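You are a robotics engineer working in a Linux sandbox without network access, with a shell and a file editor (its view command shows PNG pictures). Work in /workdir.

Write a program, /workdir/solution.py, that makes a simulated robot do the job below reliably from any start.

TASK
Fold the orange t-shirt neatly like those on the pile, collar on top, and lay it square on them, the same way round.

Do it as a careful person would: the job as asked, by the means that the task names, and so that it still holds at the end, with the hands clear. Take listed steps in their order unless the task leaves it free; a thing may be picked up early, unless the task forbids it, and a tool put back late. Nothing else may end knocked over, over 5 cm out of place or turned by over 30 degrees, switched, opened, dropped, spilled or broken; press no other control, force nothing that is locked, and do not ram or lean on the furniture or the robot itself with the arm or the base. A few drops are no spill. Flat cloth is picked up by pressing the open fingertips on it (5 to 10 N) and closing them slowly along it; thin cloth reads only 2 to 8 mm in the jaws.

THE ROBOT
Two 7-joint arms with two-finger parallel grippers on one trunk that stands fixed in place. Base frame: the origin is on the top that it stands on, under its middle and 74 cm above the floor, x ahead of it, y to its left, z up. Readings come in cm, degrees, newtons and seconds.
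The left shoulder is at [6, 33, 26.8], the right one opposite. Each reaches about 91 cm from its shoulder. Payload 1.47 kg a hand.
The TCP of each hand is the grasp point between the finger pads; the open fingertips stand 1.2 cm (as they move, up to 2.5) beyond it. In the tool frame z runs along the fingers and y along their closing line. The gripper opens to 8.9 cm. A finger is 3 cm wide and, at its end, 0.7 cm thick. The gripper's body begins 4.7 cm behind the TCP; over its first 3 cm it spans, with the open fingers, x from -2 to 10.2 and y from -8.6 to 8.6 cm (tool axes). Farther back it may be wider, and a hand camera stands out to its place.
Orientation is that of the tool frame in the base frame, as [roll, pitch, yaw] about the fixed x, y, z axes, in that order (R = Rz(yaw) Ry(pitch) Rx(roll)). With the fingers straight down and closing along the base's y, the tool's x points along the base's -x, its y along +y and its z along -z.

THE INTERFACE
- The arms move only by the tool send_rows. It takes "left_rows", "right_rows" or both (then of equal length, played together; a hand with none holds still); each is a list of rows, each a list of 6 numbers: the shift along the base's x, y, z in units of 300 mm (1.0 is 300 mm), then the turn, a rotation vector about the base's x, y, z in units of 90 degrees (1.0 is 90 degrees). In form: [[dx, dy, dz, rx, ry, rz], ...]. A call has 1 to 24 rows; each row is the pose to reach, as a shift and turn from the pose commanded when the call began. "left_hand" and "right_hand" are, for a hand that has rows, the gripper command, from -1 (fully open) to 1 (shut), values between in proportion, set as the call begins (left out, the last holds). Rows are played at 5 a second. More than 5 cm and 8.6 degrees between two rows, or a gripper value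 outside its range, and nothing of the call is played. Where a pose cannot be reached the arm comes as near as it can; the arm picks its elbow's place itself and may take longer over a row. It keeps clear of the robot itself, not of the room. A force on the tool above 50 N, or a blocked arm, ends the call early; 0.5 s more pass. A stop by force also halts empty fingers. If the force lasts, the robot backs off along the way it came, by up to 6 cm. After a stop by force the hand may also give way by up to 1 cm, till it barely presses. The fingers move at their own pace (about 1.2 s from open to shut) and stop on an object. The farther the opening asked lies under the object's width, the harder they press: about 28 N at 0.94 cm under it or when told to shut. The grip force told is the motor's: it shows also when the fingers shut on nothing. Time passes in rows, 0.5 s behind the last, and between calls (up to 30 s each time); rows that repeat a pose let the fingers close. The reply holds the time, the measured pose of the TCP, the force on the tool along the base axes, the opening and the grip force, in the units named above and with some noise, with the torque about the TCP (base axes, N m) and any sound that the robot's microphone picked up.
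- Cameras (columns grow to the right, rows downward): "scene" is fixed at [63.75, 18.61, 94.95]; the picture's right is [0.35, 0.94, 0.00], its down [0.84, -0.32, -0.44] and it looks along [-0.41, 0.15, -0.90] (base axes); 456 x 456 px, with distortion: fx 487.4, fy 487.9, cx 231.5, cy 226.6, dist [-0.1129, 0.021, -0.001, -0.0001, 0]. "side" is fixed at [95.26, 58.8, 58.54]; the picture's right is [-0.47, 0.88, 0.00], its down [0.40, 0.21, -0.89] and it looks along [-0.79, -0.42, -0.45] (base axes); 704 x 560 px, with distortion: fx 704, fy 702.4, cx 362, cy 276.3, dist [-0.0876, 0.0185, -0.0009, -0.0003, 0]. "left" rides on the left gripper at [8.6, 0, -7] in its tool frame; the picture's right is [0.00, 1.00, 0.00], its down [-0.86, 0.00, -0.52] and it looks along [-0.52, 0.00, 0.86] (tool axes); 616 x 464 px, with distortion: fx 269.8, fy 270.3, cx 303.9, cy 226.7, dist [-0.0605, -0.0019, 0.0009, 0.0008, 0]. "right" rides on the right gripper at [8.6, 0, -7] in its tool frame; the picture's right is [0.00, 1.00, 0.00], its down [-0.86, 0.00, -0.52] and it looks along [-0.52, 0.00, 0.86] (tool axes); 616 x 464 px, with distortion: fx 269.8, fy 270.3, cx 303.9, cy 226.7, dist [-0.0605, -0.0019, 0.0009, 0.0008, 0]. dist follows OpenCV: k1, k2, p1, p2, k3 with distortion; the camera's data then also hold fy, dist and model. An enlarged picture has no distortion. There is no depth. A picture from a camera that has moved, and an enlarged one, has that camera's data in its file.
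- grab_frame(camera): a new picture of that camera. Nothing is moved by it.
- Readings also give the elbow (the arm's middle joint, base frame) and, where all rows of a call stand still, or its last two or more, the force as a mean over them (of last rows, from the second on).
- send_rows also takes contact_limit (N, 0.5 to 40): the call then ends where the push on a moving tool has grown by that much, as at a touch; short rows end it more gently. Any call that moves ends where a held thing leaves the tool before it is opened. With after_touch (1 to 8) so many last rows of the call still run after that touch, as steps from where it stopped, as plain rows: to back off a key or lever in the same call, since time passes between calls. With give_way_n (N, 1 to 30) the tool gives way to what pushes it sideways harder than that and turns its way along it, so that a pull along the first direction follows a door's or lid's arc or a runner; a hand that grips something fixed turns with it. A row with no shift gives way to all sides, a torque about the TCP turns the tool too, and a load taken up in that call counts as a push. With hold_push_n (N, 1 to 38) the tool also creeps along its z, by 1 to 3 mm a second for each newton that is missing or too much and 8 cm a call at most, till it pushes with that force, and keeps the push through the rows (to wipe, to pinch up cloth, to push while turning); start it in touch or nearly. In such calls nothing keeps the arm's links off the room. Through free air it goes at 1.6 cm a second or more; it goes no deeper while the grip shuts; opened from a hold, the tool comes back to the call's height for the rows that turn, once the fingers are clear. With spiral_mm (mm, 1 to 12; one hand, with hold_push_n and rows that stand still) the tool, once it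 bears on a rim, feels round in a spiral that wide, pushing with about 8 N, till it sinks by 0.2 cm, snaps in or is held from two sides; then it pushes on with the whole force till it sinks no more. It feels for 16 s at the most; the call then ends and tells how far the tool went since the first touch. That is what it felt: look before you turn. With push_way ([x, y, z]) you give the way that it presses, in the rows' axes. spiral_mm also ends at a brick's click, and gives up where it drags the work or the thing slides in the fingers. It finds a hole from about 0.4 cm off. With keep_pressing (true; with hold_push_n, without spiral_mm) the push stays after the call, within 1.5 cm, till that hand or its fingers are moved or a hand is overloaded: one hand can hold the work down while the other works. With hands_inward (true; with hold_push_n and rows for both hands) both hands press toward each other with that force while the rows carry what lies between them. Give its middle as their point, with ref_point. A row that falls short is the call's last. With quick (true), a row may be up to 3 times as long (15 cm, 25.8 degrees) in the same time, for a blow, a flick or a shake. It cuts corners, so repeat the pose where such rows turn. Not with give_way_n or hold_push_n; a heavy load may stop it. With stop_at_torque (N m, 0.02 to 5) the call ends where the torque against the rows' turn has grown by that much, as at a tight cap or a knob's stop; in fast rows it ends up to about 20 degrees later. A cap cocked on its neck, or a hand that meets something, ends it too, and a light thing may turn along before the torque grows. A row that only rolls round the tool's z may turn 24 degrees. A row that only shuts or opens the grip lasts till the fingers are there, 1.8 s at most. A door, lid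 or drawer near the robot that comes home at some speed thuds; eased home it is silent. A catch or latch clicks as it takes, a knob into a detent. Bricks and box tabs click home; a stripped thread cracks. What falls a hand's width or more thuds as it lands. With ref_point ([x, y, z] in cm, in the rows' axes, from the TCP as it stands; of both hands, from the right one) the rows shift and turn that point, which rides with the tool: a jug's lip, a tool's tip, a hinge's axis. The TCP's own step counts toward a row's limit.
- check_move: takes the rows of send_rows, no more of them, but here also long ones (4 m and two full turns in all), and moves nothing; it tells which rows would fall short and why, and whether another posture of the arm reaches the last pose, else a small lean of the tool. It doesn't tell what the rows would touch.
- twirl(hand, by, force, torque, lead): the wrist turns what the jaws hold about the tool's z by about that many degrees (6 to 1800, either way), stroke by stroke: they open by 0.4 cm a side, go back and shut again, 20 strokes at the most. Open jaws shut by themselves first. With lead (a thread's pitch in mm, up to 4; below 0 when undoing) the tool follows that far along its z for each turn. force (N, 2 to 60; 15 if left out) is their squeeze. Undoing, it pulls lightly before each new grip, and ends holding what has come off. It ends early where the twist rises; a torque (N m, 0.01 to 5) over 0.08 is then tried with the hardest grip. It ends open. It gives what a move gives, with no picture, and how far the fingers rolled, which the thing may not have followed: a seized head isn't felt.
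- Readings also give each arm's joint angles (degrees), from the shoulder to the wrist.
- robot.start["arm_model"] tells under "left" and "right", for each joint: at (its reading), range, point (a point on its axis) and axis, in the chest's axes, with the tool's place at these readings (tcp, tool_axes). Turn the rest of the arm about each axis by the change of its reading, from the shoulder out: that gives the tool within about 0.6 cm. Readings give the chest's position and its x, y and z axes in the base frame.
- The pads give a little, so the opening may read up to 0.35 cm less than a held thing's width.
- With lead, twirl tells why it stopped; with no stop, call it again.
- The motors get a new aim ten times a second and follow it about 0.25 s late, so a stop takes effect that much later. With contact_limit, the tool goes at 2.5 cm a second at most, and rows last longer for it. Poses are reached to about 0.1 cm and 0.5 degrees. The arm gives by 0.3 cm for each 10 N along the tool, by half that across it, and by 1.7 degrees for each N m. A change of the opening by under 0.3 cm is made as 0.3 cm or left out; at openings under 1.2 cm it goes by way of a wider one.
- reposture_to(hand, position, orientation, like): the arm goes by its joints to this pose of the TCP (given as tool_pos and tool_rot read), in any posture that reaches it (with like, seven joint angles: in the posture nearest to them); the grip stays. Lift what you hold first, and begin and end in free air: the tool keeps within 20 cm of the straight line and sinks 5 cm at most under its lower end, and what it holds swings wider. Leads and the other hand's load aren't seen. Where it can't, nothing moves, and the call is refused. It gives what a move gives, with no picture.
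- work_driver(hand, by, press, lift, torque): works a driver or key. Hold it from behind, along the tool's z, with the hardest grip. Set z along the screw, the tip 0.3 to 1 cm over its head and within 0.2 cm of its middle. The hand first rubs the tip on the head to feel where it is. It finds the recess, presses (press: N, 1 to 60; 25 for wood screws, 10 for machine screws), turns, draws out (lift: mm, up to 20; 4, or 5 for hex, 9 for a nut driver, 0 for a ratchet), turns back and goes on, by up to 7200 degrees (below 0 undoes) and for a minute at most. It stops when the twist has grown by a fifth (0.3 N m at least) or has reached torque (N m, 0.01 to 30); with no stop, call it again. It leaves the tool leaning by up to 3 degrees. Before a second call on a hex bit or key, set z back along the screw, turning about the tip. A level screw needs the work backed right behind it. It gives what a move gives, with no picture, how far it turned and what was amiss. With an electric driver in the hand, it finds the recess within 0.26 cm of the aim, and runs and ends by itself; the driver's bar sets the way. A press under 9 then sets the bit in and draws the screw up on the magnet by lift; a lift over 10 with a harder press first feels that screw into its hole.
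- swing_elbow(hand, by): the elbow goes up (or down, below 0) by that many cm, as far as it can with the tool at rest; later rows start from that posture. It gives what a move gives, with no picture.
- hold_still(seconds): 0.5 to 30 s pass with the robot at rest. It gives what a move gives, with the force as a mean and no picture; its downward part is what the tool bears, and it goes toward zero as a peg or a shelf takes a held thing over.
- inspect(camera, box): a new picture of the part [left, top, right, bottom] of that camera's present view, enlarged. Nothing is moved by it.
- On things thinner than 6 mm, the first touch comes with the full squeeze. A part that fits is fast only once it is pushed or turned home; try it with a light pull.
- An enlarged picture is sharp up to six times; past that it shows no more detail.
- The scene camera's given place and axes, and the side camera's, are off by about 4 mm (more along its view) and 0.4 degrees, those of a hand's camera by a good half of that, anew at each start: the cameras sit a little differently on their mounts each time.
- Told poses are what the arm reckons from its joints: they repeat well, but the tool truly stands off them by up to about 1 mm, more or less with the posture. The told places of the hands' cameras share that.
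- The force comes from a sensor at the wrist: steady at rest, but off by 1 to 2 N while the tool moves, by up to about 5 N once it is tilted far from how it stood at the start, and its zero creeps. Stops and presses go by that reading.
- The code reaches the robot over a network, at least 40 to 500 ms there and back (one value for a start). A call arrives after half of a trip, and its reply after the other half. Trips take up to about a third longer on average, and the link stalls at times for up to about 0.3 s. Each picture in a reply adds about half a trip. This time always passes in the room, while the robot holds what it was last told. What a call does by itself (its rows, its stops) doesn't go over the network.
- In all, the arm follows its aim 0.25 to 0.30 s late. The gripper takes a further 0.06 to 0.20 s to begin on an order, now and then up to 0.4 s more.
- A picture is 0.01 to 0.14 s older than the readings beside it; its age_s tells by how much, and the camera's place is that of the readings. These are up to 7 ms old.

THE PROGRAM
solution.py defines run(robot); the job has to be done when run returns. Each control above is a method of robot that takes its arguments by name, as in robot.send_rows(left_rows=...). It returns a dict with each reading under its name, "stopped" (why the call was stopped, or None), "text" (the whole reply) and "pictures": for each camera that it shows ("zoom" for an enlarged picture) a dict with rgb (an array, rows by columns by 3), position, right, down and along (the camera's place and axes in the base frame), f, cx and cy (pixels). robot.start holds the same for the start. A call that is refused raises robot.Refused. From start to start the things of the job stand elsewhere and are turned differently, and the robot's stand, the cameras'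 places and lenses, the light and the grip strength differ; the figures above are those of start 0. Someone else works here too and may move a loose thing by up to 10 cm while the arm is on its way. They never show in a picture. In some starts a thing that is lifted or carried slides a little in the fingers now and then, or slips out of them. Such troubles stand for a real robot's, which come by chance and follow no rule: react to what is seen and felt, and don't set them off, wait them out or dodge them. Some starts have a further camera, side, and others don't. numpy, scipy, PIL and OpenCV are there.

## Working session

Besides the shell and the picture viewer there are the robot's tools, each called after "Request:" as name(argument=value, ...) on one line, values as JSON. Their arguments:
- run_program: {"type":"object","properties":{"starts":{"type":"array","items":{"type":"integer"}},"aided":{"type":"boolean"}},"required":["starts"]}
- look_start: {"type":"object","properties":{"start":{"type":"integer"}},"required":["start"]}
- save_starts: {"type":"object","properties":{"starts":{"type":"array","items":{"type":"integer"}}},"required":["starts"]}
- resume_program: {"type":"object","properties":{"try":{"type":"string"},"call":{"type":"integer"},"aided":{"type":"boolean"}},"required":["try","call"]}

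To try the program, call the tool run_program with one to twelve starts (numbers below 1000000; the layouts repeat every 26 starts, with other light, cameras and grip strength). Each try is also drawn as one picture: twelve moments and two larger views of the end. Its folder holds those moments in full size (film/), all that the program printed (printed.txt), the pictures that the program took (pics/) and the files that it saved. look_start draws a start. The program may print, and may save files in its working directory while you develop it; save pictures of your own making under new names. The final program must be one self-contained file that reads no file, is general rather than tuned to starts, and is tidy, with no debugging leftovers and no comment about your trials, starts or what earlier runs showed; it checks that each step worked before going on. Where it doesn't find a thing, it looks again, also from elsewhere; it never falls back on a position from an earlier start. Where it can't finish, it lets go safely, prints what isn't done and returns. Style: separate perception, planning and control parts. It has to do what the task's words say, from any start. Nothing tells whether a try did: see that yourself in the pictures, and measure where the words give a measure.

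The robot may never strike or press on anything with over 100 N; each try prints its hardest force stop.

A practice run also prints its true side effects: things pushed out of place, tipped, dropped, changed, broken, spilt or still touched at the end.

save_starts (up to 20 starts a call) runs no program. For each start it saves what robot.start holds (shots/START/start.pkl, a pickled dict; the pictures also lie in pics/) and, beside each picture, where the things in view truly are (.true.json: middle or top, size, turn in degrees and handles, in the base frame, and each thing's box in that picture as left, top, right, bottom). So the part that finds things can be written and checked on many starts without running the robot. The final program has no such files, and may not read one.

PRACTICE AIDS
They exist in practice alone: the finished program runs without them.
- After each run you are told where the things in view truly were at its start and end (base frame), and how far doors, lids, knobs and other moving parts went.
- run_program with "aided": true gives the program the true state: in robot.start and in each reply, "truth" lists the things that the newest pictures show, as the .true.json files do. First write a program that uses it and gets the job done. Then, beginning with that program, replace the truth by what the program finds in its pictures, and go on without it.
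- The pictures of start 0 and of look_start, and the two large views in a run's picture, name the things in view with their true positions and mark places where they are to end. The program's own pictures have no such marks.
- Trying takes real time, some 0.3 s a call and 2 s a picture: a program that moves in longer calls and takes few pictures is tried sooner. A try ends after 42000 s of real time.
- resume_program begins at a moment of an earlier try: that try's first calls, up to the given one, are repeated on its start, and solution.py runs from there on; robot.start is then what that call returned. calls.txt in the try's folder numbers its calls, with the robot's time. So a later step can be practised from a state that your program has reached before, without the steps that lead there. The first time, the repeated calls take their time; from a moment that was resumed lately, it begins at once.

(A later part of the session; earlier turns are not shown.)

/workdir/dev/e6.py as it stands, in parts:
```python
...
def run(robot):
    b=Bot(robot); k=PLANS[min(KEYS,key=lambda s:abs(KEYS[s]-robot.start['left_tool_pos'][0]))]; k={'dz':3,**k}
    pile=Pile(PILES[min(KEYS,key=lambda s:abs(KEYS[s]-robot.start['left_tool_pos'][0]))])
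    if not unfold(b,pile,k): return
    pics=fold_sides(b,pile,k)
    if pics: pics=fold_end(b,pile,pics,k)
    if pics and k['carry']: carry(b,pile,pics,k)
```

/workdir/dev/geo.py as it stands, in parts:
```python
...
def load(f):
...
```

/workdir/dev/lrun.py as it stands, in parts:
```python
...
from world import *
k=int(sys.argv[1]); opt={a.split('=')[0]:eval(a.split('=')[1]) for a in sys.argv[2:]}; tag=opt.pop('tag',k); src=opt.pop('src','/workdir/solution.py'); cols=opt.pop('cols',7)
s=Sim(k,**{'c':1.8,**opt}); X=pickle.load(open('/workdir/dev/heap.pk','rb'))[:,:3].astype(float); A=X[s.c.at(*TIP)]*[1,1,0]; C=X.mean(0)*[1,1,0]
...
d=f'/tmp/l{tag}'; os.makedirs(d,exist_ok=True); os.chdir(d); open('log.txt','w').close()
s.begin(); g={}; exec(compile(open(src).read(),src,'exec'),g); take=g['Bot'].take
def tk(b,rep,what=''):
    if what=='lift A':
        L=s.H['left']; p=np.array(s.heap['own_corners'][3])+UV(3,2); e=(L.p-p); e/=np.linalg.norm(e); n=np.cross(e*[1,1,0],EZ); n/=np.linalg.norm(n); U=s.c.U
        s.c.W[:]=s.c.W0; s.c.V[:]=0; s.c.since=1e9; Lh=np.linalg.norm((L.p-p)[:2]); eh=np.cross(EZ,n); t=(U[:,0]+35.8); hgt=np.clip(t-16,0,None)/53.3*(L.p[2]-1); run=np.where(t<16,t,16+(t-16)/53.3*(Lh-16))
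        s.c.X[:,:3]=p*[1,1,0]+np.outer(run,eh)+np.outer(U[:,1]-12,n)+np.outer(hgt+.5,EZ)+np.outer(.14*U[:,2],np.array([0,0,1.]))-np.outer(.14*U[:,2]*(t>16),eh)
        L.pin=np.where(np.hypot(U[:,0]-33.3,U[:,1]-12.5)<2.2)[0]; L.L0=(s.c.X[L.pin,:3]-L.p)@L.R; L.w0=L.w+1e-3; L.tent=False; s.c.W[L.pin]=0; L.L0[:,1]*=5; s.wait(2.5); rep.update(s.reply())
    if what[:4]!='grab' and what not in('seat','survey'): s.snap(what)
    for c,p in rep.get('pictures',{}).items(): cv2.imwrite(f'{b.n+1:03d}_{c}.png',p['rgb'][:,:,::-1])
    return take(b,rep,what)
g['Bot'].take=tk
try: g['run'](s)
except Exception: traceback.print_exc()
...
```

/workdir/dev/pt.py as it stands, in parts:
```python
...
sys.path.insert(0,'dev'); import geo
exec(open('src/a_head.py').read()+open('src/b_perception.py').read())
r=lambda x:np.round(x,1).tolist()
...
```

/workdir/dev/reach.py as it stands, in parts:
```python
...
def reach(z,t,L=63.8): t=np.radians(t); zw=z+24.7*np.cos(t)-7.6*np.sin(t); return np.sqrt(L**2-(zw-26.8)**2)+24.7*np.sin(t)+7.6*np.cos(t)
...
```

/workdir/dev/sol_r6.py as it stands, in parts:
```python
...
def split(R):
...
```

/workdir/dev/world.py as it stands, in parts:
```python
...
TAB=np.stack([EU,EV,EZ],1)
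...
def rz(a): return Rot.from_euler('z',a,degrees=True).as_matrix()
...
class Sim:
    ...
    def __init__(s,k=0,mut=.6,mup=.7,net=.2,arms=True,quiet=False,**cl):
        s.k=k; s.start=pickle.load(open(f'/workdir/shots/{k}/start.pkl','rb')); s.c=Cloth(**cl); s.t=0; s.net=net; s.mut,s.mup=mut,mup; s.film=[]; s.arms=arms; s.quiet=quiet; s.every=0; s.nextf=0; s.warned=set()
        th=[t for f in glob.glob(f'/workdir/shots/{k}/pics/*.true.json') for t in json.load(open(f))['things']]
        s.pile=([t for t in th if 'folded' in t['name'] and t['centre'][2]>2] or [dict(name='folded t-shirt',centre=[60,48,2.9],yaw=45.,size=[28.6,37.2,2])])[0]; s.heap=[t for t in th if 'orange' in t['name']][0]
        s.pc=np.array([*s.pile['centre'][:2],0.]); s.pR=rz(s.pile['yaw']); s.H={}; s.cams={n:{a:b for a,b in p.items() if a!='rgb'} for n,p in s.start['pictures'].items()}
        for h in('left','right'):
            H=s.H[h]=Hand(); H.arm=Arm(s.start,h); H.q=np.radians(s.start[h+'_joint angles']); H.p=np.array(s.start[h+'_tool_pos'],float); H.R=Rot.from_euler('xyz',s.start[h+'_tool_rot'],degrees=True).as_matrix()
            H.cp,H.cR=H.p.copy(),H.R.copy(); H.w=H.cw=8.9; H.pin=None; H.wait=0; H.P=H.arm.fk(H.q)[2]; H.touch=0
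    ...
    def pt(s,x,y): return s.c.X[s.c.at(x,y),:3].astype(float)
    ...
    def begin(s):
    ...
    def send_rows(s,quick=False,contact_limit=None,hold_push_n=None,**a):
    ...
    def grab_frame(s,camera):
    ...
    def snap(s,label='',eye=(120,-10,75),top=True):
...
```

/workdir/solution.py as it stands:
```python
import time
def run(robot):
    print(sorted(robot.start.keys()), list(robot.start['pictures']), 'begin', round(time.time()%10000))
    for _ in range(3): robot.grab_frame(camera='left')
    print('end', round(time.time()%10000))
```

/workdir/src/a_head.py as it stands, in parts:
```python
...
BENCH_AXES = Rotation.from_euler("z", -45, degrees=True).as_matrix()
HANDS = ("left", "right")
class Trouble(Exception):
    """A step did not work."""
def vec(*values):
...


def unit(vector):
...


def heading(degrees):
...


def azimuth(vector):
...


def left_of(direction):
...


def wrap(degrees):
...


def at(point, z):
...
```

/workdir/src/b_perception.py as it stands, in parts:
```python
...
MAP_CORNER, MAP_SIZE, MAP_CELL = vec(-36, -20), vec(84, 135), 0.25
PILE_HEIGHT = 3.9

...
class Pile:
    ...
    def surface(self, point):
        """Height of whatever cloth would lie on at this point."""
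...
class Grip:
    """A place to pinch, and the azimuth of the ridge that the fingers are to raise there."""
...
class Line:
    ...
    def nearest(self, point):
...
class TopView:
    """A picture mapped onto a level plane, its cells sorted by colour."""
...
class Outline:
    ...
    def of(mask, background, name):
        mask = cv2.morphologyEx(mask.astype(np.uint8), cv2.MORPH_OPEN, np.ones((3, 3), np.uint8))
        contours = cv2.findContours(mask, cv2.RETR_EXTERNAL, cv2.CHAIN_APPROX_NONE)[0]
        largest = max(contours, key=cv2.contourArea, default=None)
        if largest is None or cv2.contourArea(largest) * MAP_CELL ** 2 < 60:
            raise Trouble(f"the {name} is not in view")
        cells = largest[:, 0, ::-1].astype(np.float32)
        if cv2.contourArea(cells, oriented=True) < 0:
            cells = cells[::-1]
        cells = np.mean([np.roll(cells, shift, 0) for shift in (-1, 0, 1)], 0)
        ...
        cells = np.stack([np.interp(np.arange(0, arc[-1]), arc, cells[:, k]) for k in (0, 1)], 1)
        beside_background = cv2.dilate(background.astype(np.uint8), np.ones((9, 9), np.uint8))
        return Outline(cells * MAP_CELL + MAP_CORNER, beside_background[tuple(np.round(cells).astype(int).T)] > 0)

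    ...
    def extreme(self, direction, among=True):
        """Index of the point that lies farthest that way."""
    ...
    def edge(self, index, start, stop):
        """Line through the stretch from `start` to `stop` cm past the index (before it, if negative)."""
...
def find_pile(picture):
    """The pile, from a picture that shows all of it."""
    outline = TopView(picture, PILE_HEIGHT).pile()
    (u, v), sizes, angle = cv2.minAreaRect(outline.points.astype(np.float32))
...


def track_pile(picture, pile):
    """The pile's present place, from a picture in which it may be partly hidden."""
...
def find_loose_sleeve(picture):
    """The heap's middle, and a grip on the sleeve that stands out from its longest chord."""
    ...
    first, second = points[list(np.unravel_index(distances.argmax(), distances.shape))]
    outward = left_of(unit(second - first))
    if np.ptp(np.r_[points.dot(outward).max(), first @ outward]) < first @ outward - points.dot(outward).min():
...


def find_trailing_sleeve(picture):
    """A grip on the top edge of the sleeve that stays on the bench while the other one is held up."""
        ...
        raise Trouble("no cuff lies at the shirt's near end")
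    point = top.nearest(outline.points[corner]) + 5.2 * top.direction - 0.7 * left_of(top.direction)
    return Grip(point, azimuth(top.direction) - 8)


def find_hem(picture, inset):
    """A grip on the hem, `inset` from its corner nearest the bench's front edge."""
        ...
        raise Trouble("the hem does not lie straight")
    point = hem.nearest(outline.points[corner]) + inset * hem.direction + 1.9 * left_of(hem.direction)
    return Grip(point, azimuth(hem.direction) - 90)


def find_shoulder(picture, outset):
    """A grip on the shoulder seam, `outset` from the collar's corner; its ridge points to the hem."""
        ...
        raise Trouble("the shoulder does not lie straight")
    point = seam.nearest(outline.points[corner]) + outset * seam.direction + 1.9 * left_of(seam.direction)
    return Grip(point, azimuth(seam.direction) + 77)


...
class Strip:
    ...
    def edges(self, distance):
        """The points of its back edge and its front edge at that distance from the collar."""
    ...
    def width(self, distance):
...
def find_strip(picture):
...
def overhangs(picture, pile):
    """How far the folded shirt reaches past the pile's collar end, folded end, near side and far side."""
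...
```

View /workdir/out/a.png

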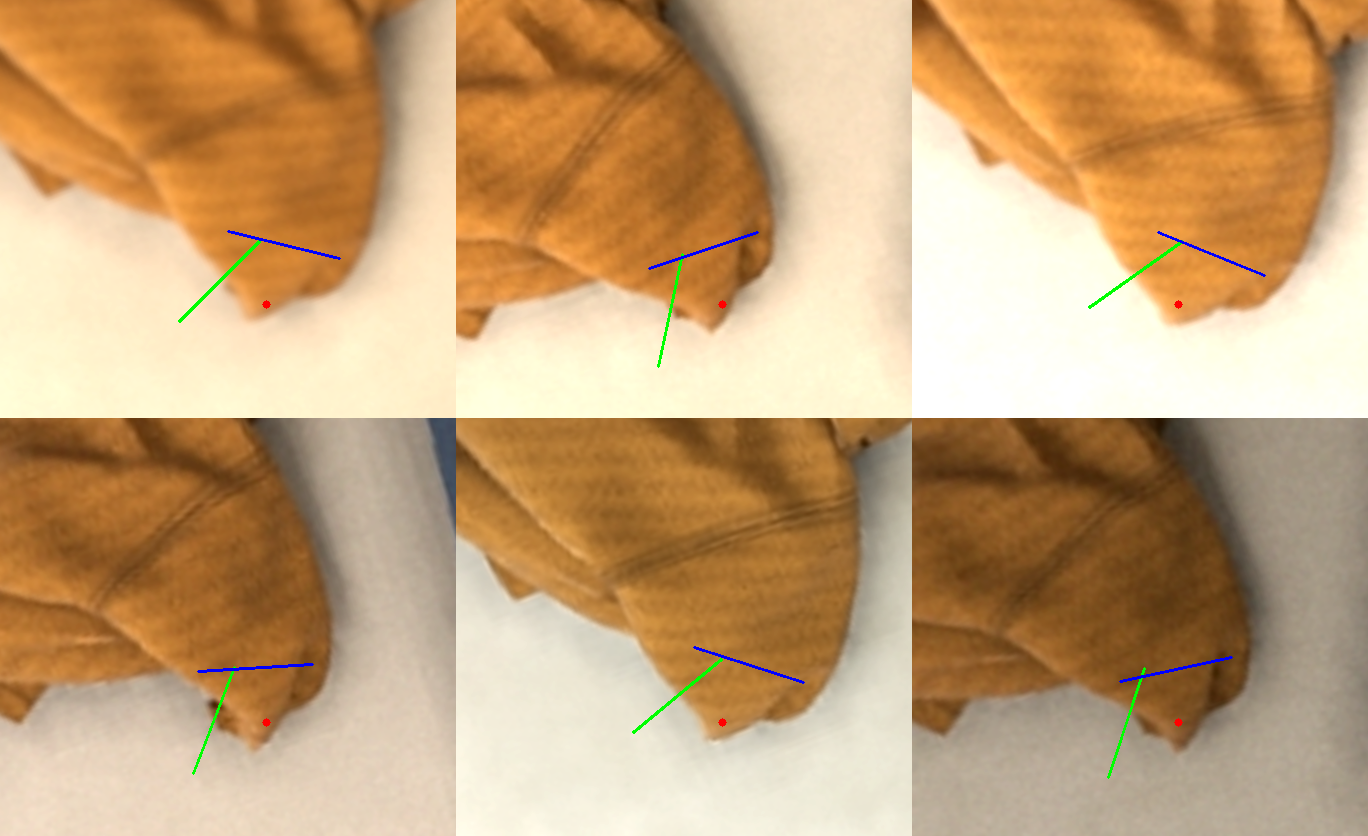

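```bash
cd /workdir; python3 - <<'E'
s=open('src/b_perception.py').read()
a=s.index("    outward = left_of(unit(second - first))"); b=s.index("def find_trailing_sleeve")
s=s[:a]+'''    heights = (points - first) @ left_of(unit(second - first))
    outward = azimuth(second - first) + (90 if heights.max() > -heights.min() else -90)
    corner = outline.extreme(heading(outward - 15))
    top = outline.edge(corner, -1.5, -9)
    point = top.nearest(points[corner]) + 4.3 * top.direction - 0.4 * left_of(top.direction)
    return points.mean(0), Grip(point, azimuth(-top.direction) + 5)


'''+s[b:]
s=s.replace('''        mask = cv2.morphologyEx(mask.astype(np.uint8), cv2.MORPH_OPEN, np.ones((3, 3), np.uint8))
''','''        square = np.ones((3, 3), np.uint8)
        mask = cv2.dilate(cv2.erode(mask.astype(np.uint8), square), square, iterations=2)
''')
s=s.replace("TopView(picture, PILE_HEIGHT).pile()","TopView(picture, PILE_EDGE_HEIGHT).pile()").replace("PILE_HEIGHT = 3.9","PILE_HEIGHT, PILE_EDGE_HEIGHT = 3.9, 3.0")
s=s.replace("inset * hem.direction + 1.9 *","inset * hem.direction + 2.3 *").replace("outset * seam.direction + 1.9 *","outset * seam.direction + 2.1 *").replace("5.2 * top.direction - 0.7 *","5.3 * top.direction - 0.9 *")
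s=s.replace("np.ones((9, 9), np.uint8))\n        return Outline","np.ones((7, 7), np.uint8))\n        return Outline")
open('src/b_perception.py','w').write(s)
E
python3 dev/pt.py | sed 's/np.float64//g' | grep -v wholly | tail -48
cat > src/c_planning.py <<'E'
# ------------------------------------------------------------------------------------------------ planning
#
# A hand's pose is [u, v, z, yaw, lean toward u, lean toward v]: the yaw is the azimuth of the tool's x with the
# fingers down, and the lean tips the fingers that way by so many degrees.

CAMERA_OFFSET = vec(8.6, 0, -7)
HAND_LENGTH, WRIST_OFFSET, WRIST_REACH = 24.7, 7.6, 62.0


def fingertip_reach(opening):
    """How far the fingertips stand beyond the TCP."""
    return 2.54 - 5.5 * (1 - np.sqrt(1 - ((opening - 1.7) / 11) ** 2))


def orientation(yaw, lean):
    x, down = at(heading(yaw), 0), vec(0, 0, -1)
    tilt = Rotation.from_rotvec([lean[1], -lean[0], 0], degrees=True).as_matrix()
    return tilt @ np.stack([x, np.cross(down, x), down], 1)


@dataclass(frozen=True)
class Arm:
    """What one arm can reach, and the poses that suit it."""
    shoulder: np.ndarray

    def bearing(self, point):
        return azimuth(point[:2] - self.shoulder[:2])

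    def pose(self, point, z, yaw, lean=(0, 0)):
        """A pose whose yaw is counted within half a turn of the arm's bearing, as its last joint needs."""
        bearing = self.bearing(point)
        return np.r_[point[:2], z, bearing + wrap(yaw - bearing), lean]

    def pose_of(self, position, axes):
        lean = unit(axes[:2, 2]) * np.degrees(np.arccos(np.clip(-axes[2, 2], -1, 1)))
        upright = Rotation.from_rotvec([-lean[1], lean[0], 0], degrees=True).apply(axes[:, 0])
        return self.pose(position, position[2], azimuth(upright), lean)

    def grip_yaw(self, grip):
        """Of the two yaws that raise this ridge, the one with the camera away from the arm."""
        bearing = self.bearing(grip.point)
        return bearing + (grip.ridge - bearing + 90) % 180 - 90

    def view(self, point, z, yaw):
        """The pose that holds the camera at height z over the point, looking nearly straight down."""
        lean = 17 * heading(yaw)
        position = at(point, z) - orientation(yaw, lean) @ CAMERA_OFFSET
        return self.pose(position, position[2], yaw, lean)

    def needed_lean(self, pose):
        """The least further lean away from the shoulder that brings the pose within reach."""
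        outward = heading(self.bearing(pose))

        def reaches(degrees):
            fingers = orientation(pose[3], pose[4:] + degrees * outward)[:, 2]
            flange = pose[:3] - HAND_LENGTH * fingers - self.shoulder
            axial = flange @ fingers
            return np.hypot(axial, np.linalg.norm(flange - axial * fingers) - WRIST_OFFSET) <= WRIST_REACH

        low, high = 0.0, 0.0 if reaches(0) else 75.0
        while high - low > 0.3:
            middle = (low + high) / 2
            low, high = (low, middle) if reaches(middle) else (middle, high)
        return high * outward

    def frame(self, pose):
        """The tool's position and axes for a pose."""
        return pose[:3], orientation(pose[3], pose[4:] + self.needed_lean(pose))


def shifted(pose, u=0.0, v=0.0, z=0.0):
    return pose + vec(u, v, z, 0, 0, 0)


def pushed(pile, distance, turn):
    """The pile after a push of that distance across it, along an arc that turns it by `turn`."""
    chord = distance * np.sinc(turn / 360) * heading(pile.yaw + 90 + turn / 2)
    return replace(pile, centre=pile.centre + chord, yaw=pile.yaw + turn)


def can_lay_on(pile, right_arm, slack=0):
    """Whether the right hand reaches the pile's near side without leaning too far, high up and low down."""
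    side = 2.5 - pile.width / 2
    ends = (-pile.length / 2, pile.length + PILE_HEIGHT + 2, 50), (pile.length / 2 - 1, PILE_HEIGHT + 4, 33)
    return all(np.linalg.norm(right_arm.needed_lean(right_arm.pose(pile.point(along, side), z, 90))) <= limit + slack
               for along, z, limit in ends)


def plan_fetch(pile, right_arm):
    """The smallest push, as distance and turn, that brings the pile within the right hand's reach."""
    pushes = [(-distance, turn) for distance in range(0, 26) for turn in range(-12, 25, 3)
              if abs(np.radians(turn)) * TIGHTEST_ARC <= distance]
    for distance, turn in sorted(pushes, key=lambda push: 0.08 * abs(push[1]) - push[0]):
        if can_lay_on(pushed(pile, distance, turn), right_arm):
            return distance, turn
    raise Trouble("the pile lies out of reach")


def plan_return(pile, home):
    """The push that takes the pile back toward where it was."""
    turn = wrap(home.yaw - pile.yaw)
    distance = (home.centre - pile.centre) @ heading(pile.yaw + 90 + turn / 2)
    limit = np.degrees(abs(distance) / TIGHTEST_ARC)
    return distance, float(np.clip(turn, -limit, limit))


TIGHTEST_ARC = 25.0


E
cat > src/d_control.py <<'E'
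# ------------------------------------------------------------------------------------------------- control

OPEN = 8.9
MOST_ROWS, ROW_TURN = 24, 22.0


class Hands:
    """Moves both hands through poses in bench axes and keeps the newest readings."""

    def __init__(self, robot):
        self.robot = robot
        self.readings = dict(robot.start)
        chest = np.asarray(robot.start["chest position"])
        self.arms = {hand: Arm(BENCH_AXES.T @ (chest + robot.start["arm_model"][hand]["point"][1])) for hand in HANDS}
        self.aim = {hand: self.measured(hand) for hand in HANDS}

    def measured(self, hand):
        axes = Rotation.from_euler("xyz", self.readings[hand + "_tool_rot"], degrees=True).as_matrix()
        return self.arms[hand].pose_of(BENCH_AXES.T @ self.readings[hand + "_tool_pos"], BENCH_AXES.T @ axes)

    def force(self, hand):
        return BENCH_AXES.T @ self.readings[hand + "_contact_force"]

    def opening(self, hand):
        return self.readings[hand + "_grip_width"]

    def look(self, camera):
        reply = self.robot.grab_frame(camera=camera)
        self.readings.update(reply)
        return reply["pictures"][camera]

    def move(self, *legs, openings=None, **options):
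        """Play legs in turn. A leg is (poses by hand, cm a row), or a number of rows at rest."""
        openings = openings or {}
        hands = [hand for hand in HANDS
                 if hand in openings or any(hand in leg[0] for leg in legs if not isinstance(leg, int))]
        rows = self._rows(hands, legs)
        while rows:
            start = {hand: self.arms[hand].frame(self.aim[hand]) for hand in hands}
            arguments = {hand + "_rows": [] for hand in hands}
            while rows and len(arguments[hands[0] + "_rows"]) < MOST_ROWS:
                steps = {hand: self._step(start[hand], self.arms[hand].frame(rows[0][hand])) for hand in hands}
                if any(np.linalg.norm(step[3:]) > 1.9 for step in steps.values()):
                    break
                for hand in hands:
                    arguments[hand + "_rows"].append(steps[hand].tolist())
                self.aim.update(rows.pop(0))
            arguments.update({hand + "_hand": float(1 - 2 * width / OPEN) for hand, width in openings.items()})
            self._send(hands, **arguments, **(options or {"quick": True}))

    def _rows(self, hands, legs):
        rows = [{hand: self.aim[hand] for hand in hands}]
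        for leg in legs:
            last = rows[-1]
            if isinstance(leg, int):
                rows += [last] * leg
                continue
            change = {hand: leg[0].get(hand, last[hand]) - last[hand] for hand in hands}
            count = max(max(np.linalg.norm(d[:3]) / leg[1], np.linalg.norm(d[3:]) / ROW_TURN) for d in change.values())
            count = max(1, int(np.ceil(count - 0.05)))
            for k in range(1, count + 1):
                rows += self._halved(rows[-1], {hand: last[hand] + change[hand] * k / count for hand in hands})
        return rows[1:]

    def _halved(self, before, after):
        """The row `after`, preceded by more where leaning for reach would turn a hand too fast."""
        turns = [self._step(self.arms[hand].frame(before[hand]), self.arms[hand].frame(after[hand]))[3:]
                 for hand in after]
        apart = max(np.linalg.norm(after[hand] - before[hand]) for hand in after)
        if max(map(np.linalg.norm, turns)) * 90 < 25 or apart < 0.1:
            return [after]
        middle = {hand: (before[hand] + after[hand]) / 2 for hand in after}
        return self._halved(before, middle) + self._halved(middle, after)

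    @staticmethod
    def _step(start, end):
        turn = Rotation.from_matrix(end[1] @ start[1].T).as_rotvec(degrees=True)
        return np.r_[BENCH_AXES @ (end[0] - start[0]) / 30, BENCH_AXES @ turn / 90]

    def _send(self, hands, **arguments):
        try:
            reply = self.robot.send_rows(**arguments)
        except self.robot.Refused as refusal:
            reply = {"stopped": f"refused: {refusal}"}
        self.readings.update(reply)
        missed = max(np.linalg.norm(self.measured(hand)[:3] - self.aim[hand][:3]) for hand in hands)
        if reply["stopped"] or missed > 2.5:
            self.aim.update({hand: self.measured(hand) for hand in hands})
            raise Trouble(f"a move ended early ({reply['stopped'] or 'out of reach'})")

    def raised(self, hands, by):
        return {hand: shifted(self.aim[hand], z=by) for hand in hands}

    def press(self, places, opening, newtons, approach=()):
        """Set the open fingertips down on cloth; places are (point, height of the surface, yaw) by hand."""
        def above(gap):
            return {hand: self.arms[hand].pose(point, z + fingertip_reach(opening) + gap, yaw)
                    for hand, (point, z, yaw) in places.items()}

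        unloaded = {hand: self.force(hand)[2] for hand in places}
        self.move(*approach, (above(7), 12), (above(1.5), 6), (above(0), 2), openings=dict.fromkeys(places, opening))
        for _ in range(6):
            pushes = {hand: self.force(hand)[2] - unloaded[hand] for hand in places}
            if all(newtons - 2.5 < push < newtons + 4 for push in pushes.values()):
                return
            self.move(({hand: shifted(self.aim[hand], z=-0.5 if push < 1 else (push - newtons) / 28)
                        for hand, push in pushes.items()}, 2))
        raise Trouble("the fingertips found nothing firm to press on")

    def pinch(self, places, opening=5.0, approach=(), newtons=7.0, follow=0.0, hold=False):
        """Press, close and lift a little; tells the thickness in each hand's jaws."""
        self.press(places, opening, newtons, approach)
        shut = dict.fromkeys(places, 0.0)
        rises = [follow * (fingertip_reach(max(1.7, opening - 1.5 * k)) - fingertip_reach(opening))
                 for k in range(1, int(opening / 1.5) + 3)]
        if hold:
            self.move(3, openings=shut, hold_push_n=newtons)
            self.aim.update({hand: shifted(self.measured(hand), z=-0.03 * newtons) for hand in places})
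            self.move((self.raised(places, 3), 3))
        else:
            self.move(*[(self.raised(places, rise), 2) for rise in rises], (self.raised(places, 3), 3), openings=shut)
        return {hand: self.opening(hand) for hand in places}

    def holds(self, hands):
        return all(self.opening(hand) > 0.15 for hand in hands)

    def release(self, hands, *then, opening=5.0):
        self.move(3, (self.raised(hands, 8), 8), *then, openings=dict.fromkeys(hands, opening))


E
cat > src/e_job.py <<'E'
# ------------------------------------------------------------------------------------------------- the job

K = dict(hem=9.5, shoulder=7.7, reversal=31.0, inside=2.5, fold=2.4, pinches=[dict(opening=5.0, newtons=8.0)], over=0.0)


class Job:
    def __init__(self, robot):
        self.hands = Hands(robot)
        self.left, self.right = (self.hands.arms[hand] for hand in HANDS)
        self.pile = self.home = None

    def do(self):
        self.fetch_pile()
        self.take_sleeves()
        self.spread_hem()
        self.spread_shoulder()
        self.tuck_sides()
        self.take_strip()
        self.lay_on_pile()
        self.return_pile()

    def grip(self, hand, grip, thickness=0.25, approach=(), opening=5.0):
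        yaw = self.hands.arms[hand].grip_yaw(grip)
        for extra in (0, 1, 2):
            self.hands.pinch({hand: (grip.point, self.pile.surface(grip.point) + thickness, yaw)}, opening + extra,
                             approach, newtons=6.5, follow=0.3)
            if self.hands.holds([hand]):
                return self.hands.aim[hand][3]
            approach = ()
        raise Trouble("the cloth could not be pinched")

    def survey(self):
        self.hands.move(({"left": self.left.view(vec(12, 58), 56, 20), "right": self.right.pose(vec(30, 10), 36, 100)}, 12))
        return self.hands.look("left")

    def push_pile(self, distance, turn):
        """Push one of the pile's long sides with the left hand's open fingers."""
        side, pile = -np.sign(distance), self.pile
        along = float(np.clip(300 * np.radians(turn) / distance, -9.5, 9.5))
        lean = 16 if side < 0 else 0

        def beside(moved, gap, z):
            point = moved.point(along, side * (moved.width / 2 + 1.5 + gap))
            tip = self.left.pose(point, z, moved.yaw + 90, lean * heading(moved.yaw + 90))
            fingers = self.left.frame(tip)[1][:, 2]
            return {"left": shifted(tip, *(-fingertip_reach(OPEN) * fingers))}

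        arc = [pushed(pile, distance * share, turn * share) for share in (0, 0.25, 0.5, 0.75, 1)]
        self.hands.move((beside(pile, 2.5, 16), 12), (beside(pile, 2.5, 0.9), 6),
                        *[(beside(moved, 0, 0.9), 2.2) for moved in arc],
                        (beside(arc[-1], 2.5, 0.9), 3), (beside(arc[-1], 2.5, 16), 8), openings={"left": OPEN})
        self.pile = arc[-1]

    def fetch_pile(self):
        self.picture = self.survey()
        self.pile = self.home = find_pile(self.picture)
        for _ in range(3):
            if can_lay_on(self.pile, self.right, slack=5):
                return
            self.push_pile(*plan_fetch(self.pile, self.right))
            self.picture = self.survey()
            self.pile = track_pile(self.picture, self.pile)
        raise Trouble("the pile could not be brought within reach")

    def take_sleeves(self):
        hands = self.hands
        middle, grip = find_loose_sleeve(self.picture)
        self.grip("left", grip, 0.45, [({"left": self.left.pose(grip.point, 25, grip.ridge)}, 12)], opening=6.0)
        aloft = vec(min(middle[0] + 15, 26), middle[1] + 23)
        hands.move(({"left": shifted(hands.aim["left"], z=17)}, 7), ({"left": self.left.pose(aloft, 52, 70)}, 7),
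                   ({"right": self.right.view(middle + vec(2, -4), 42, 100)}, 12))
        grip = find_trailing_sleeve(hands.look("right"))
        self.sleeve_yaw = self.grip("right", grip) + wrap(90 - grip.ridge)

    def spread_hem(self):
        hands = self.hands

        def both(back, z):
            near = vec(32, 21) - back * heading(15)
            return {"left": self.left.pose(near + 60 * heading(105), z, 105),
                    "right": self.right.pose(near, z, self.sleeve_yaw + 15, (min(0, 12 - back), 0))}

        hands.move((hands.raised(["right"], 20), 7), (both(0, 60), 7), 4, (both(4, 55), 4), (both(26, 36), 5), (both(29, 14), 5))
        hands.release(["left"], ({"left": self.left.view(vec(24, 38), 40, 0)}, 12), opening=6.0)
        grip = find_hem(hands.look("left"), K["hem"])
        self.hem_yaw = self.grip("left", grip) + wrap(90 - grip.ridge)

    def spread_shoulder(self):
        hands = self.hands

        def both(u, z):
            return {"left": self.left.pose(vec(u, 68), z + 3, self.hem_yaw),
                    "right": self.right.pose(vec(u, 15), z, self.sleeve_yaw, (min(0, u - 18) * 1.3, 0))}

        clear = {"left": shifted(hands.aim["left"], -3, 6, 17), "right": self.right.pose(vec(8, 13), 30, self.sleeve_yaw)}
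        hands.move((clear, 7), (both(12, 58), 7), 4, (both(5, 40), 6), (both(9, 27), 4.5), (both(35, 4), 4))
        hands.release(["right"], ({"right": self.right.view(vec(17, 22), 38, 100)}, 12))
        self.grip("right", find_shoulder(hands.look("right"), K["shoulder"]))

    def tuck_sides(self):
        hands, top = self.hands, K["reversal"]
        rise = 0.7 * self.pile.surface(vec(15, 70))

        def both(u, z, taper=0.0):
            return {"left": self.left.pose(vec(u - taper, 70.5), z + rise, 90),
                    "right": self.right.pose(vec(u, 9.5), z, 90, (min(0, u - 26) * 1.3, 0))}

        hands.move((both(22, 22), 6), (both(26, top + 25.5), 7), 5, (both(24, top + 19.5), 4), (both(4.5, top), 4), 1,
                   (both(19.5, top - 15, 0.5), 4), (both(top + 2, 3.2, 1.0), 3.5))
        hands.release(HANDS, ({"left": self.left.view(vec(20, 54), 50, 90), "right": self.right.view(vec(20, 27), 48, 90)}, 12),
                      opening=4.5)

    def take_strip(self):
        hands = self.hands
        self.strip = find_strip(hands.look("right"))
        self.fold = self.pile.length + K["fold"]
        back, front = self.strip.edges(self.fold)
        across = unit(back - front)
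        yaw = self.strip.yaw + 90
        points = {"left": back - K["inside"] * across, "right": front + K["inside"] * across}
        places = {hand: (point, self.pile.surface(point) + 0.45, yaw) for hand, point in points.items()}
        approach = [({"left": self.left.pose(points["left"] + vec(0, 8), 24, yaw), "right": self.right.pose(points["right"] - vec(0, 8), 24, yaw)}, 12)]
        todo = list(HANDS)
        for k, way in enumerate(K["pinches"]):
            self.gather = way["opening"] / 2
            thickness = hands.pinch({hand: places[hand] for hand in todo}, approach=approach, **way)
            todo = [hand for hand in todo if thickness[hand] < (0.5 if k + 1 < len(K["pinches"]) else 0.15)]
            if not todo:
                return
            hands.move(1, (hands.raised(todo, -1.5), 2), 3, (hands.raised(todo, 4), 4), openings=dict.fromkeys(todo, way["opening"]))
            approach = ()
        raise Trouble("the strip could not be pinched")

    def lay_on_pile(self):
        hands = self.hands
        left, right = hands.aim["left"], hands.aim["right"]
        middle, span = (left[:2] + right[:2]) / 2, np.linalg.norm(left[:2] - right[:2])
        drop = self.fold - self.gather + fingertip_reach(0)

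        def both(point, z, yaw, narrower=0.0):
            half = heading(yaw + 90) * (span - narrower) / 2
            return {"left": self.left.pose(point + half, z, yaw + 90), "right": self.right.pose(point - half, z, yaw + 90)}

        def over(along, height):
            return both(self.pile.point(along, 0), PILE_HEIGHT + height, self.pile.yaw, 0.5)

        yaw, start, high = self.strip.yaw, -self.pile.length / 2, drop + 2.5
        hands.move((both(middle - 8 * heading(yaw), 15, yaw), 5), (both(middle - 21 * heading(yaw), 30, yaw), 5),
                   (both(middle - 19 * heading(yaw), PILE_HEIGHT + high, yaw), 5), 2)
        self.peek()
        turn = self.pile.yaw - yaw
        hands.move((both(vec(18, 46), PILE_HEIGHT + high, yaw + 0.25 * turn), 5),
                   (both(self.pile.point(start + 11, -4), PILE_HEIGHT + high, yaw + 0.75 * turn, 0.5), 5), (over(start, high), 3.5), 3)
        if not hands.holds(HANDS):
            raise Trouble("the strip slipped")
        self.peek()
        try:
            self.pile = track_pile(hands.look("left"), self.pile)
        except Trouble as trouble:
            print(trouble)
        end = self.pile.length / 2 - 1.5 + K["over"]
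        hands.move((over(start, high), 3), (over(start + 1, drop - 1), 2.5), (over(start + drop - 19.5, 19), 3.5),
                   (over(end - 5, 7.5), 3.5), (over(end, 4), 2.5))
        hands.release(HANDS, ({"right": shifted(hands.aim["right"], 0, -25, 22)}, 12),
                      ({"left": self.left.view(self.pile.centre + vec(4, 0), 46, 12), "right": self.right.pose(vec(30, 10), 36, 100)}, 12), opening=4.5)
        self.peek()
        print("overhangs", overhangs(hands.look("left"), self.pile).round(1))

    def peek(self):
        pass

    def return_pile(self):
        distance, turn = plan_return(self.pile, self.home)
        if abs(distance) > 1.5:
            self.push_pile(distance, turn)
            self.hands.move(({"left": self.left.view(self.pile.centre + vec(4, 0), 46, 12)}, 12))
            print("overhangs", overhangs(self.hands.look("left"), self.pile).round(1))


def run(robot):
    job = Job(robot)
    try:
        job.do()
    except Trouble as trouble:
        print("Not done:", trouble)
E
cat > src/z_dev.py <<'E'


# ======== development harness
import time, traceback, sys
KEYS = {}
VARIANTS = {}
_t0 = time.time(); _T = {}
def log(*a):
    with open('log.txt', 'a') as f: print(*a, file=f)
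def _r(x): return np.round(np.asarray(x, float), 1).tolist()
def _truth(rep):
    for t in rep.get('truth', []) or []:
        _T['shirt' if 'orange' in t['name'] else 'top' if t['centre'][2] > 2 else 'low'] = t
def _who():
    f = sys._getframe(); n = []
    while f:
        if isinstance(f.f_locals.get('self'), (Job, Hands)) and f.f_code.co_name[0] != '_' and f.f_code.co_name not in ('do', 'move'): n.append(f.f_code.co_name)
        f = f.f_back
    return '/'.join(n[::-1])
def take(s, what): pass
_send, _look = Hands._send, Hands.look
def _dsend(s, hands, **a):
    try: _send(s, hands, **a)
    finally:
        L = s.readings; what = _who(); take(s, what)
        f = lambda h: f"{h[0]} {_r(s.measured(h)[:3])} L{np.linalg.norm(s.measured(h)[4:]):.0f} off{np.linalg.norm(s.measured(h)[:3]-s.aim[h][:3]):.1f} F{_r(s.force(h))} w{s.opening(h)} el{(BENCH_AXES.T@L[h+'_elbow'])[0]:.0f}".replace(', ', ',')
        log(f"t={L['time_s']} {what} | " + ' | '.join(f(h) for h in hands), str(L.get('stopped') or '')[:150])
def _dlook(s, camera):
    p = _look(s, camera); _truth(s.readings); take(s, p); t = _T.get('shirt'); o = ''
    if t: o += f" own {_r(np.array(t['own_corners'])@BENCH_AXES)} neck {_r(np.array(t['neck'])@BENCH_AXES)} top {t['top_z']}"
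    for n in ('top', 'low'):
        if n in _T: o += f" {n} {_r((np.array(_T[n]['centre'])@BENCH_AXES)[:2])} {_T[n]['yaw']-45:.0f}"
    if camera in HANDS: log('   look', camera, o.replace(', ', ','))
    return p
Hands._send, Hands.look = _dsend, _dlook
def _peek(s):
    for c in ('side', 'scene'):
        if c in s.hands.robot.start['pictures']: s.hands.look(c)
Job.peek = _peek
def _show(x):
    if isinstance(x, Strip): return f"Strip yaw {x.yaw:.1f} collar {x.collar:.1f} len {x.length:.1f} " + str([_r(x.edges(y)) for y in (8, 20, 36)]) + str([_r(x.width(y)) for y in (8, 20, 36)])
    if isinstance(x, Pile): return f"Pile {_r(x.centre)} {x.yaw:.1f} {x.width:.1f}x{x.length:.1f}"
    if isinstance(x, Grip): return f"Grip {_r(x.point)} {x.ridge:.0f}"
    if isinstance(x, tuple): return ' '.join(map(_show, x))
    return str(_r(x)) if isinstance(x, (np.ndarray, float)) else str(x)
def _wrapf(n, f):
    def g(*a, **k):
        try: x = f(*a, **k)
        except Trouble as e: log('   >', n, 'FAILED', e); raise
        try: log('   >', n, _show(x))
        except Exception: log('   >', n, '?')
        return x
    return g
for _n in list(globals()):
    if _n.startswith(('find_', 'track_', 'plan_', 'overhangs')): globals()[_n] = _wrapf(_n, globals()[_n])
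_run = run
def run(robot):
    if KEYS:
        k = min(KEYS, key=lambda s: np.linalg.norm(np.array(KEYS[s]) - robot.start['left_tool_pos'])); K.update(VARIANTS.get(k, {})); log('variant', k, K)
    try: _run(robot)
    except Exception: log(traceback.format_exc()); traceback.print_exc()
    log('real', round(time.time() - _t0))
E
cat > dev/build.py <<'E'
import pickle,glob,sys,os
s=''.join(open(f).read() for f in sorted(glob.glob('/workdir/src/[a-y]_*.py')))
if sys.argv[1:]!=['final']:
    V=eval(open('/workdir/dev/variants.py').read())
    KE={k:list(pickle.load(open(f'/workdir/shots/{k}/start.pkl','rb'))['left_tool_pos']) for k in V}
    s+=open('/workdir/src/z_dev.py').read().replace('KEYS = {}',f'KEYS = {KE}').replace('VARIANTS = {}',f'VARIANTS = {V}')
open('/workdir/solution.py','w').write(s); compile(s,'s','exec'); print(len(s.split('\n')),'lines')
E
cat > dev/variants.py <<'E'
(lambda P1,P2,P3,P4:{
 0:dict(pinches=[P1,P2,P3]),
 3:dict(pinches=[P2,P3,P1]),
 5:dict(pinches=[P3,P1,P2],inside=3.5),
 13:dict(pinches=[P4,P2,P1],inside=3.5),
 17:dict(pinches=[P2,P1,P3],inside=3.5),
 9:dict(pinches=[P4,P3,P2]),
})(dict(opening=5.0,newtons=8.0),dict(opening=8.9,newtons=7.0,hold=True),dict(opening=7.0,newtons=7.0,follow=.6),dict(opening=6.0,newtons=8.0,follow=.3))
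E
python3 dev/build.py
python3 - <<'E'
s=open('/workdir/dev/lrun.py').read()
a=s.index("s.begin()"); 
s=s[:a]+'''s.begin(); g={'__name__':'__main__'}; exec(compile(open(src).read(),src,'exec'),g); n=[0,0]
tick=s.tick
def tick2(aim,dt=.02):
    tick(aim,dt); H=s.H['left']; L=(H.p-s.pc)@s.pR
    if H.p[2]<3 and H.w>8 and abs(L[1])<18 and 13<abs(L[0])<15.5:
        d=(15.5-abs(L[0]))*-np.sign(L[0]); old=(s.pc.copy(),s.pR.copy()); s.pc=s.pc+s.pR[:,0]*d; a=np.degrees(np.arctan2(H.R[1,0],H.R[0,0])); a0=np.degrees(np.arctan2(s.pR[1,0],s.pR[0,0])); da=(a-a0+90)%180-90; s.pR=rz(a0+da)
        s.pile=dict(s.pile,centre=[*s.pc[:2],2.9],yaw=a0+da); s.__dict__.pop('fixed',None); X=s.c.X[:,:3]
        if X[:,2].min()>2: s.c.X[:,:3]=(X-old[0])@old[1]@s.pR.T+s.pc
s.tick=tick2
def tk(b,what):
    n[0]+=1
    if isinstance(what,dict): cv2.imwrite(f'{n[0]:03d}.png',what['rgb'][:,:,::-1]); return
    if what=='take_sleeves' and not n[1]:
        n[1]=1
'''+s[s.index("        L=s.H['left']; p=np.array"):s.index("; rep.update(s.reply())")]+'''; b.readings.update(s.reply())
    if 'press' not in what and 'survey' not in what and 'pinch' not in what: s.snap(what)
g['take']=tk
g['find_loose_sleeve']=lambda p:((TAB.T@rC)[:2],g['Grip']((TAB.T@s.pt(TIP[0]-2,TIP[1]))[:2],45))
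g['find_trailing_sleeve']=lambda p:g['Grip']((TAB.T@s.pt(2.5-TIP[0],TIP[1]))[:2],70)
def soft(name,f):
    o=g[name]
    def h(*a):
        try: return o(*a)
        except g['Trouble'] as e: print('  (truth for',name,e,')'); return f(*a)
    g[name]=h
soft('find_hem',lambda p,i:g['Grip']((TAB.T@s.pt(i-HW,LEN-2))[:2],15))
soft('find_shoulder',lambda p,i:g['Grip']((TAB.T@s.pt(-15,4.5))[:2],77))
'''+s[s.index("try: g['run'](s)"):]
open('/workdir/dev/lrun.py','w').write(s)
E
(timeout 550 python3 dev/lrun.py 17 c=1.5 > /tmp/o17 2>&1 & timeout 550 python3 dev/lrun.py 9 c=1.5 > /tmp/o9 2>&1; wait); cat /tmp/o17 /tmp/o9; cut -c1-190 /tmp/l17/log.txt
```

```text
runs/004_start3
  pile fold-mid err [-0.8, 0.1] yaw 0.3 size [27.1, 35.6] t 0.03
runs/004_start4
  pile fold-mid err [-0.3, 0.4] yaw -0.3 size [27.6, 36.1] t 0.03
runs/004_start5
  pile fold-mid err [-0.7, 0.4] yaw -0.2 size [27.5, 36.0] t 0.03
runs/004_start9
  pile fold-mid err [-1.0, -0.2] yaw 0.0 size [27.0, 35.7] t 0.03
runs/007_start0
  pile fold-mid err [-1.0, -0.4] yaw -0.7 size [27.1, 34.7] t 0.03
  A ([-1.7, 0.6], 3.9, [-1.0, 0.7])
  B ([5.4, 47.1], 55.6) 5.5, 47.3, 2.5
  H ([25.0, 43.3], 13.7) 24.5, 44.5, 2.6
  S ([15.5, 16.7], 74.2) 12.2, 17.7, 2.7
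  strip (91.7, 5.2, 42.4, [24.8, 25.0, 25.8])
runs/007_start13
  pile fold-mid err [-0.6, -0.1] yaw -0.2 size [27.7, 35.4] t 0.03
  A ([-1.3, 1.0], -13.7, [-1.1, 0.1])
  B ([2.1, 45.8], 71.5) 2.7, 45.3, 2.5
  H ([24.3, 41.9], 11.8) 22.9, 44.6, 2.5
  S ([14.9, 17.3], 73.3) 12.3, 16.0, 2.5
  strip (94.0, 5.2, 41.8, [25.3, 24.8, 25.0])
runs/007_start16
  pile fold-mid err [-0.7, 0.4] yaw 0.1 size [28.0, 35.7] t 0.02
  A ([-1.6, 0.4], 8.8, [-1.4, 0.7])
  B ([6.6, 46.2], 58.7) 6.3, 46.5, 2.5
  H ([25.2, 43.2], 14.0) 23.4, 45.4, 2.7
  S ([16.0, 17.3], 77.0) 14.1, 15.4, 2.6
  strip (93.3, 5.9, 41.1, [24.7, 23.6, 23.8])
runs/007_start3
  pile fold-mid err [-0.7, -0.2] yaw 0.2 size [27.1, 34.9] t 0.02
  A ([-1.5, 0.6], -1.3, [-1.2, -0.7])
  B ([11.9, 39.7], 82.0) 11.8, 39.5, 2.5
  H ([25.2, 43.0], 12.4) 24.3, 42.9, 2.6
  S ([15.6, 15.8], 78.6) 14.7, 15.5, 2.5
  strip (90.6, 5.3, 41.6, [24.5, 24.6, 24.5])
runs/007_start5
  pile fold-mid err [-0.4, 0.7] yaw -0.2 size [27.6, 35.6] t 0.03
  A ([-1.3, 0.1], 7.4, [-1.2, 1.0])
  B ([7.8, 44.9], 68.6) 7.5, 44.7, 2.5
  H ([25.1, 44.0], 17.7) 24.4, 45.0, 2.4
runs/007_start7
  pile fold-mid err [-0.5, 0.5] yaw 0.1 size [27.3, 35.1] t 0.02
  A ([-0.9, 0.9], -2.3, [-1.1, 0.3])
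  B ([7.5, 41.4], 79.4) 8.0, 40.6, 2.5
  H ([25.7, 43.5], 14.2) 24.5, 42.8, 2.5
  S ([15.0, 18.5], 72.4) 15.1, 18.9, 2.3
  strip (89.2, 6.9, 41.3, [25.0, 25.0, 25.8])
814 lines
Traceback (most recent call last):
  File "/workdir/solution.py", line 811, in run
    try: _run(robot)
         ~~~~^^^^^^^
  File "/workdir/solution.py", line 749, in run
    job.do()
    ~~~~~~^^
  File "/workdir/solution.py", line 579, in do
    self.fetch_pile()
    ~~~~~~~~~~~~~~~^^
  File "/workdir/solution.py", line 621, in fetch_pile
    self.picture = self.survey()
                   ~~~~~~~~~~~^^
  File "/workdir/solution.py", line 599, in survey
    self.hands.move(({"left": self.left.view(vec(12, 58), 56, 20), "right": self.right.pose(vec(30, 10), 36, 100)}, 12))
    ~~~~~~~~~~~~~~~^^^^^^^^^^^^^^^^^^^^^^^^^^^^^^^^^^^^^^^^^^^^^^^^^^^^^^^^^^^^^^^^^^^^^^^^^^^^^^^^^^^^^^^^^^^^^^^^^^^^^
  File "/workdir/solution.py", line 485, in move
    self._send(hands, **arguments, **(options or {"quick": True}))
    ~~~~~~~~~~^^^^^^^^^^^^^^^^^^^^^^^^^^^^^^^^^^^^^^^^^^^^^^^^^^^^
  File "/workdir/solution.py", line 776, in _dsend
    L = s.readings; what = _who(); take(s, what)
                                   ~~~~^^^^^^^^^
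  File "/workdir/dev/lrun.py", line 20, in tk
    n[0]+=1
    ^
UnboundLocalError: cannot access local variable 'n' where it is not associated with a value
17 t 3 {'x': (np.float64(-41.7), np.float64(-37.9)), 'y': (np.float64(-16.6), np.float64(-22.8)), 'size': (26.7, 35.8), 'ang': -17.7, 'fill': np.float64(0.751), 'neck': [-30.8, -12.3, 0.1], 'top': 15.5}
Traceback (most recent call last):
  File "/workdir/dev/lrun.py", line 42, in <module>
    print(tag,'t',round(s.t),s.score()); pickle.dump(s.c.X,open('X.pk','wb')); sheet([cv2.resize(f,None,fx=.72,fy=.72,interpolation=cv2.INTER_AREA) for f in s.film],f'/workdir/out/l{tag}.png',cols)
                                                                               ~~~~~^^^^^^^^^^^^^^^^^^^^^^^^^^^^^^^^^^^^^^^^^^^^^^^^^^^^^^^^^^^^^^^^^^^^^^^^^^^^^^^^^^^^^^^^^^^^^^^^^^^^^^^^^^^^^^^^^
  File "/workdir/dev/world.py", line 193, in sheet
    cv2.imwrite(f,np.vstack([np.hstack(ims[i:i+cols]) for i in range(0,len(ims),cols)])[:,:,::-1])
                  ~~~~~~~~~^^^^^^^^^^^^^^^^^^^^^^^^^^^^^^^^^^^^^^^^^^^^^^^^^^^^^^^^^^^^
ValueError: need at least one array to concatenate
Traceback (most recent call last):
  File "/workdir/solution.py", line 811, in run
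    try: _run(robot)
         ~~~~^^^^^^^
  File "/workdir/solution.py", line 749, in run
    job.do()
    ~~~~~~^^
  File "/workdir/solution.py", line 579, in do
    self.fetch_pile()
    ~~~~~~~~~~~~~~~^^
  File "/workdir/solution.py", line 621, in fetch_pile
    self.picture = self.survey()
                   ~~~~~~~~~~~^^
  File "/workdir/solution.py", line 599, in survey
    self.hands.move(({"left": self.left.view(vec(12, 58), 56, 20), "right": self.right.pose(vec(30, 10), 36, 100)}, 12))
    ~~~~~~~~~~~~~~~^^^^^^^^^^^^^^^^^^^^^^^^^^^^^^^^^^^^^^^^^^^^^^^^^^^^^^^^^^^^^^^^^^^^^^^^^^^^^^^^^^^^^^^^^^^^^^^^^^^^^
  File "/workdir/solution.py", line 485, in move
    self._send(hands, **arguments, **(options or {"quick": True}))
    ~~~~~~~~~~^^^^^^^^^^^^^^^^^^^^^^^^^^^^^^^^^^^^^^^^^^^^^^^^^^^^
  File "/workdir/solution.py", line 776, in _dsend
    L = s.readings; what = _who(); take(s, what)
                                   ~~~~^^^^^^^^^
  File "/workdir/dev/lrun.py", line 20, in tk
    n[0]+=1
    ^
UnboundLocalError: cannot access local variable 'n' where it is not associated with a value
9 t 3 {'x': (np.float64(-44.7), np.float64(-41.9)), 'y': (np.float64(13.4), np.float64(11.4)), 'size': (26.6, 36.0), 'ang': -28.7, 'fill': np.float64(0.747), 'neck': [-34.0, 18.0, 0.1], 'top': 15.5}
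Traceback (most recent call last):
  File "/workdir/dev/lrun.py", line 42, in <module>
    print(tag,'t',round(s.t),s.score()); pickle.dump(s.c.X,open('X.pk','wb')); sheet([cv2.resize(f,None,fx=.72,fy=.72,interpolation=cv2.INTER_AREA) for f in s.film],f'/workdir/out/l{tag}.png',cols)
                                                                               ~~~~~^^^^^^^^^^^^^^^^^^^^^^^^^^^^^^^^^^^^^^^^^^^^^^^^^^^^^^^^^^^^^^^^^^^^^^^^^^^^^^^^^^^^^^^^^^^^^^^^^^^^^^^^^^^^^^^^^
  File "/workdir/dev/world.py", line 193, in sheet
    cv2.imwrite(f,np.vstack([np.hstack(ims[i:i+cols]) for i in range(0,len(ims),cols)])[:,:,::-1])
                  ~~~~~~~~~^^^^^^^^^^^^^^^^^^^^^^^^^^^^^^^^^^^^^^^^^^^^^^^^^^^^^^^^^^^^
ValueError: need at least one array to concatenate
variant 17 {'hem': 9.5, 'shoulder': 7.7, 'reversal': 31.0, 'inside': 3.5, 'fold': 2.4, 'pinches': [{'opening': 8.9, 'newtons': 7.0, 'hold': True}, {'opening': 5.0, 'newtons': 8.0}, {'opening
Traceback (most recent call last):
  File "/workdir/solution.py", line 811, in run
    try: _run(robot)
         ~~~~^^^^^^^
  File "/workdir/solution.py", line 749, in run
    job.do()
    ~~~~~~^^
  File "/workdir/solution.py", line 579, in do
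    self.fetch_pile()
    ~~~~~~~~~~~~~~~^^
  File "/workdir/solution.py", line 621, in fetch_pile
    self.picture = self.survey()
                   ~~~~~~~~~~~^^
  File "/workdir/solution.py", line 599, in survey
    self.hands.move(({"left": self.left.view(vec(12, 58), 56, 20), "right": self.right.pose(vec(30, 10), 36, 100)}, 12))
    ~~~~~~~~~~~~~~~^^^^^^^^^^^^^^^^^^^^^^^^^^^^^^^^^^^^^^^^^^^^^^^^^^^^^^^^^^^^^^^^^^^^^^^^^^^^^^^^^^^^^^^^^^^^^^^^^^^^^
  File "/workdir/solution.py", line 485, in move
    self._send(hands, **arguments, **(options or {"quick": True}))
    ~~~~~~~~~~^^^^^^^^^^^^^^^^^^^^^^^^^^^^^^^^^^^^^^^^^^^^^^^^^^^^
  File "/workdir/solution.py", line 776, in _dsend
    L = s.readings; what = _who(); take(s, what)
                                   ~~~~^^^^^^^^^
  File "/workdir/dev/lrun.py", line 20, in tk
    n[0]+=1
    ^
UnboundLocalError: cannot access local variable 'n' where it is not associated with a value

real 2
```

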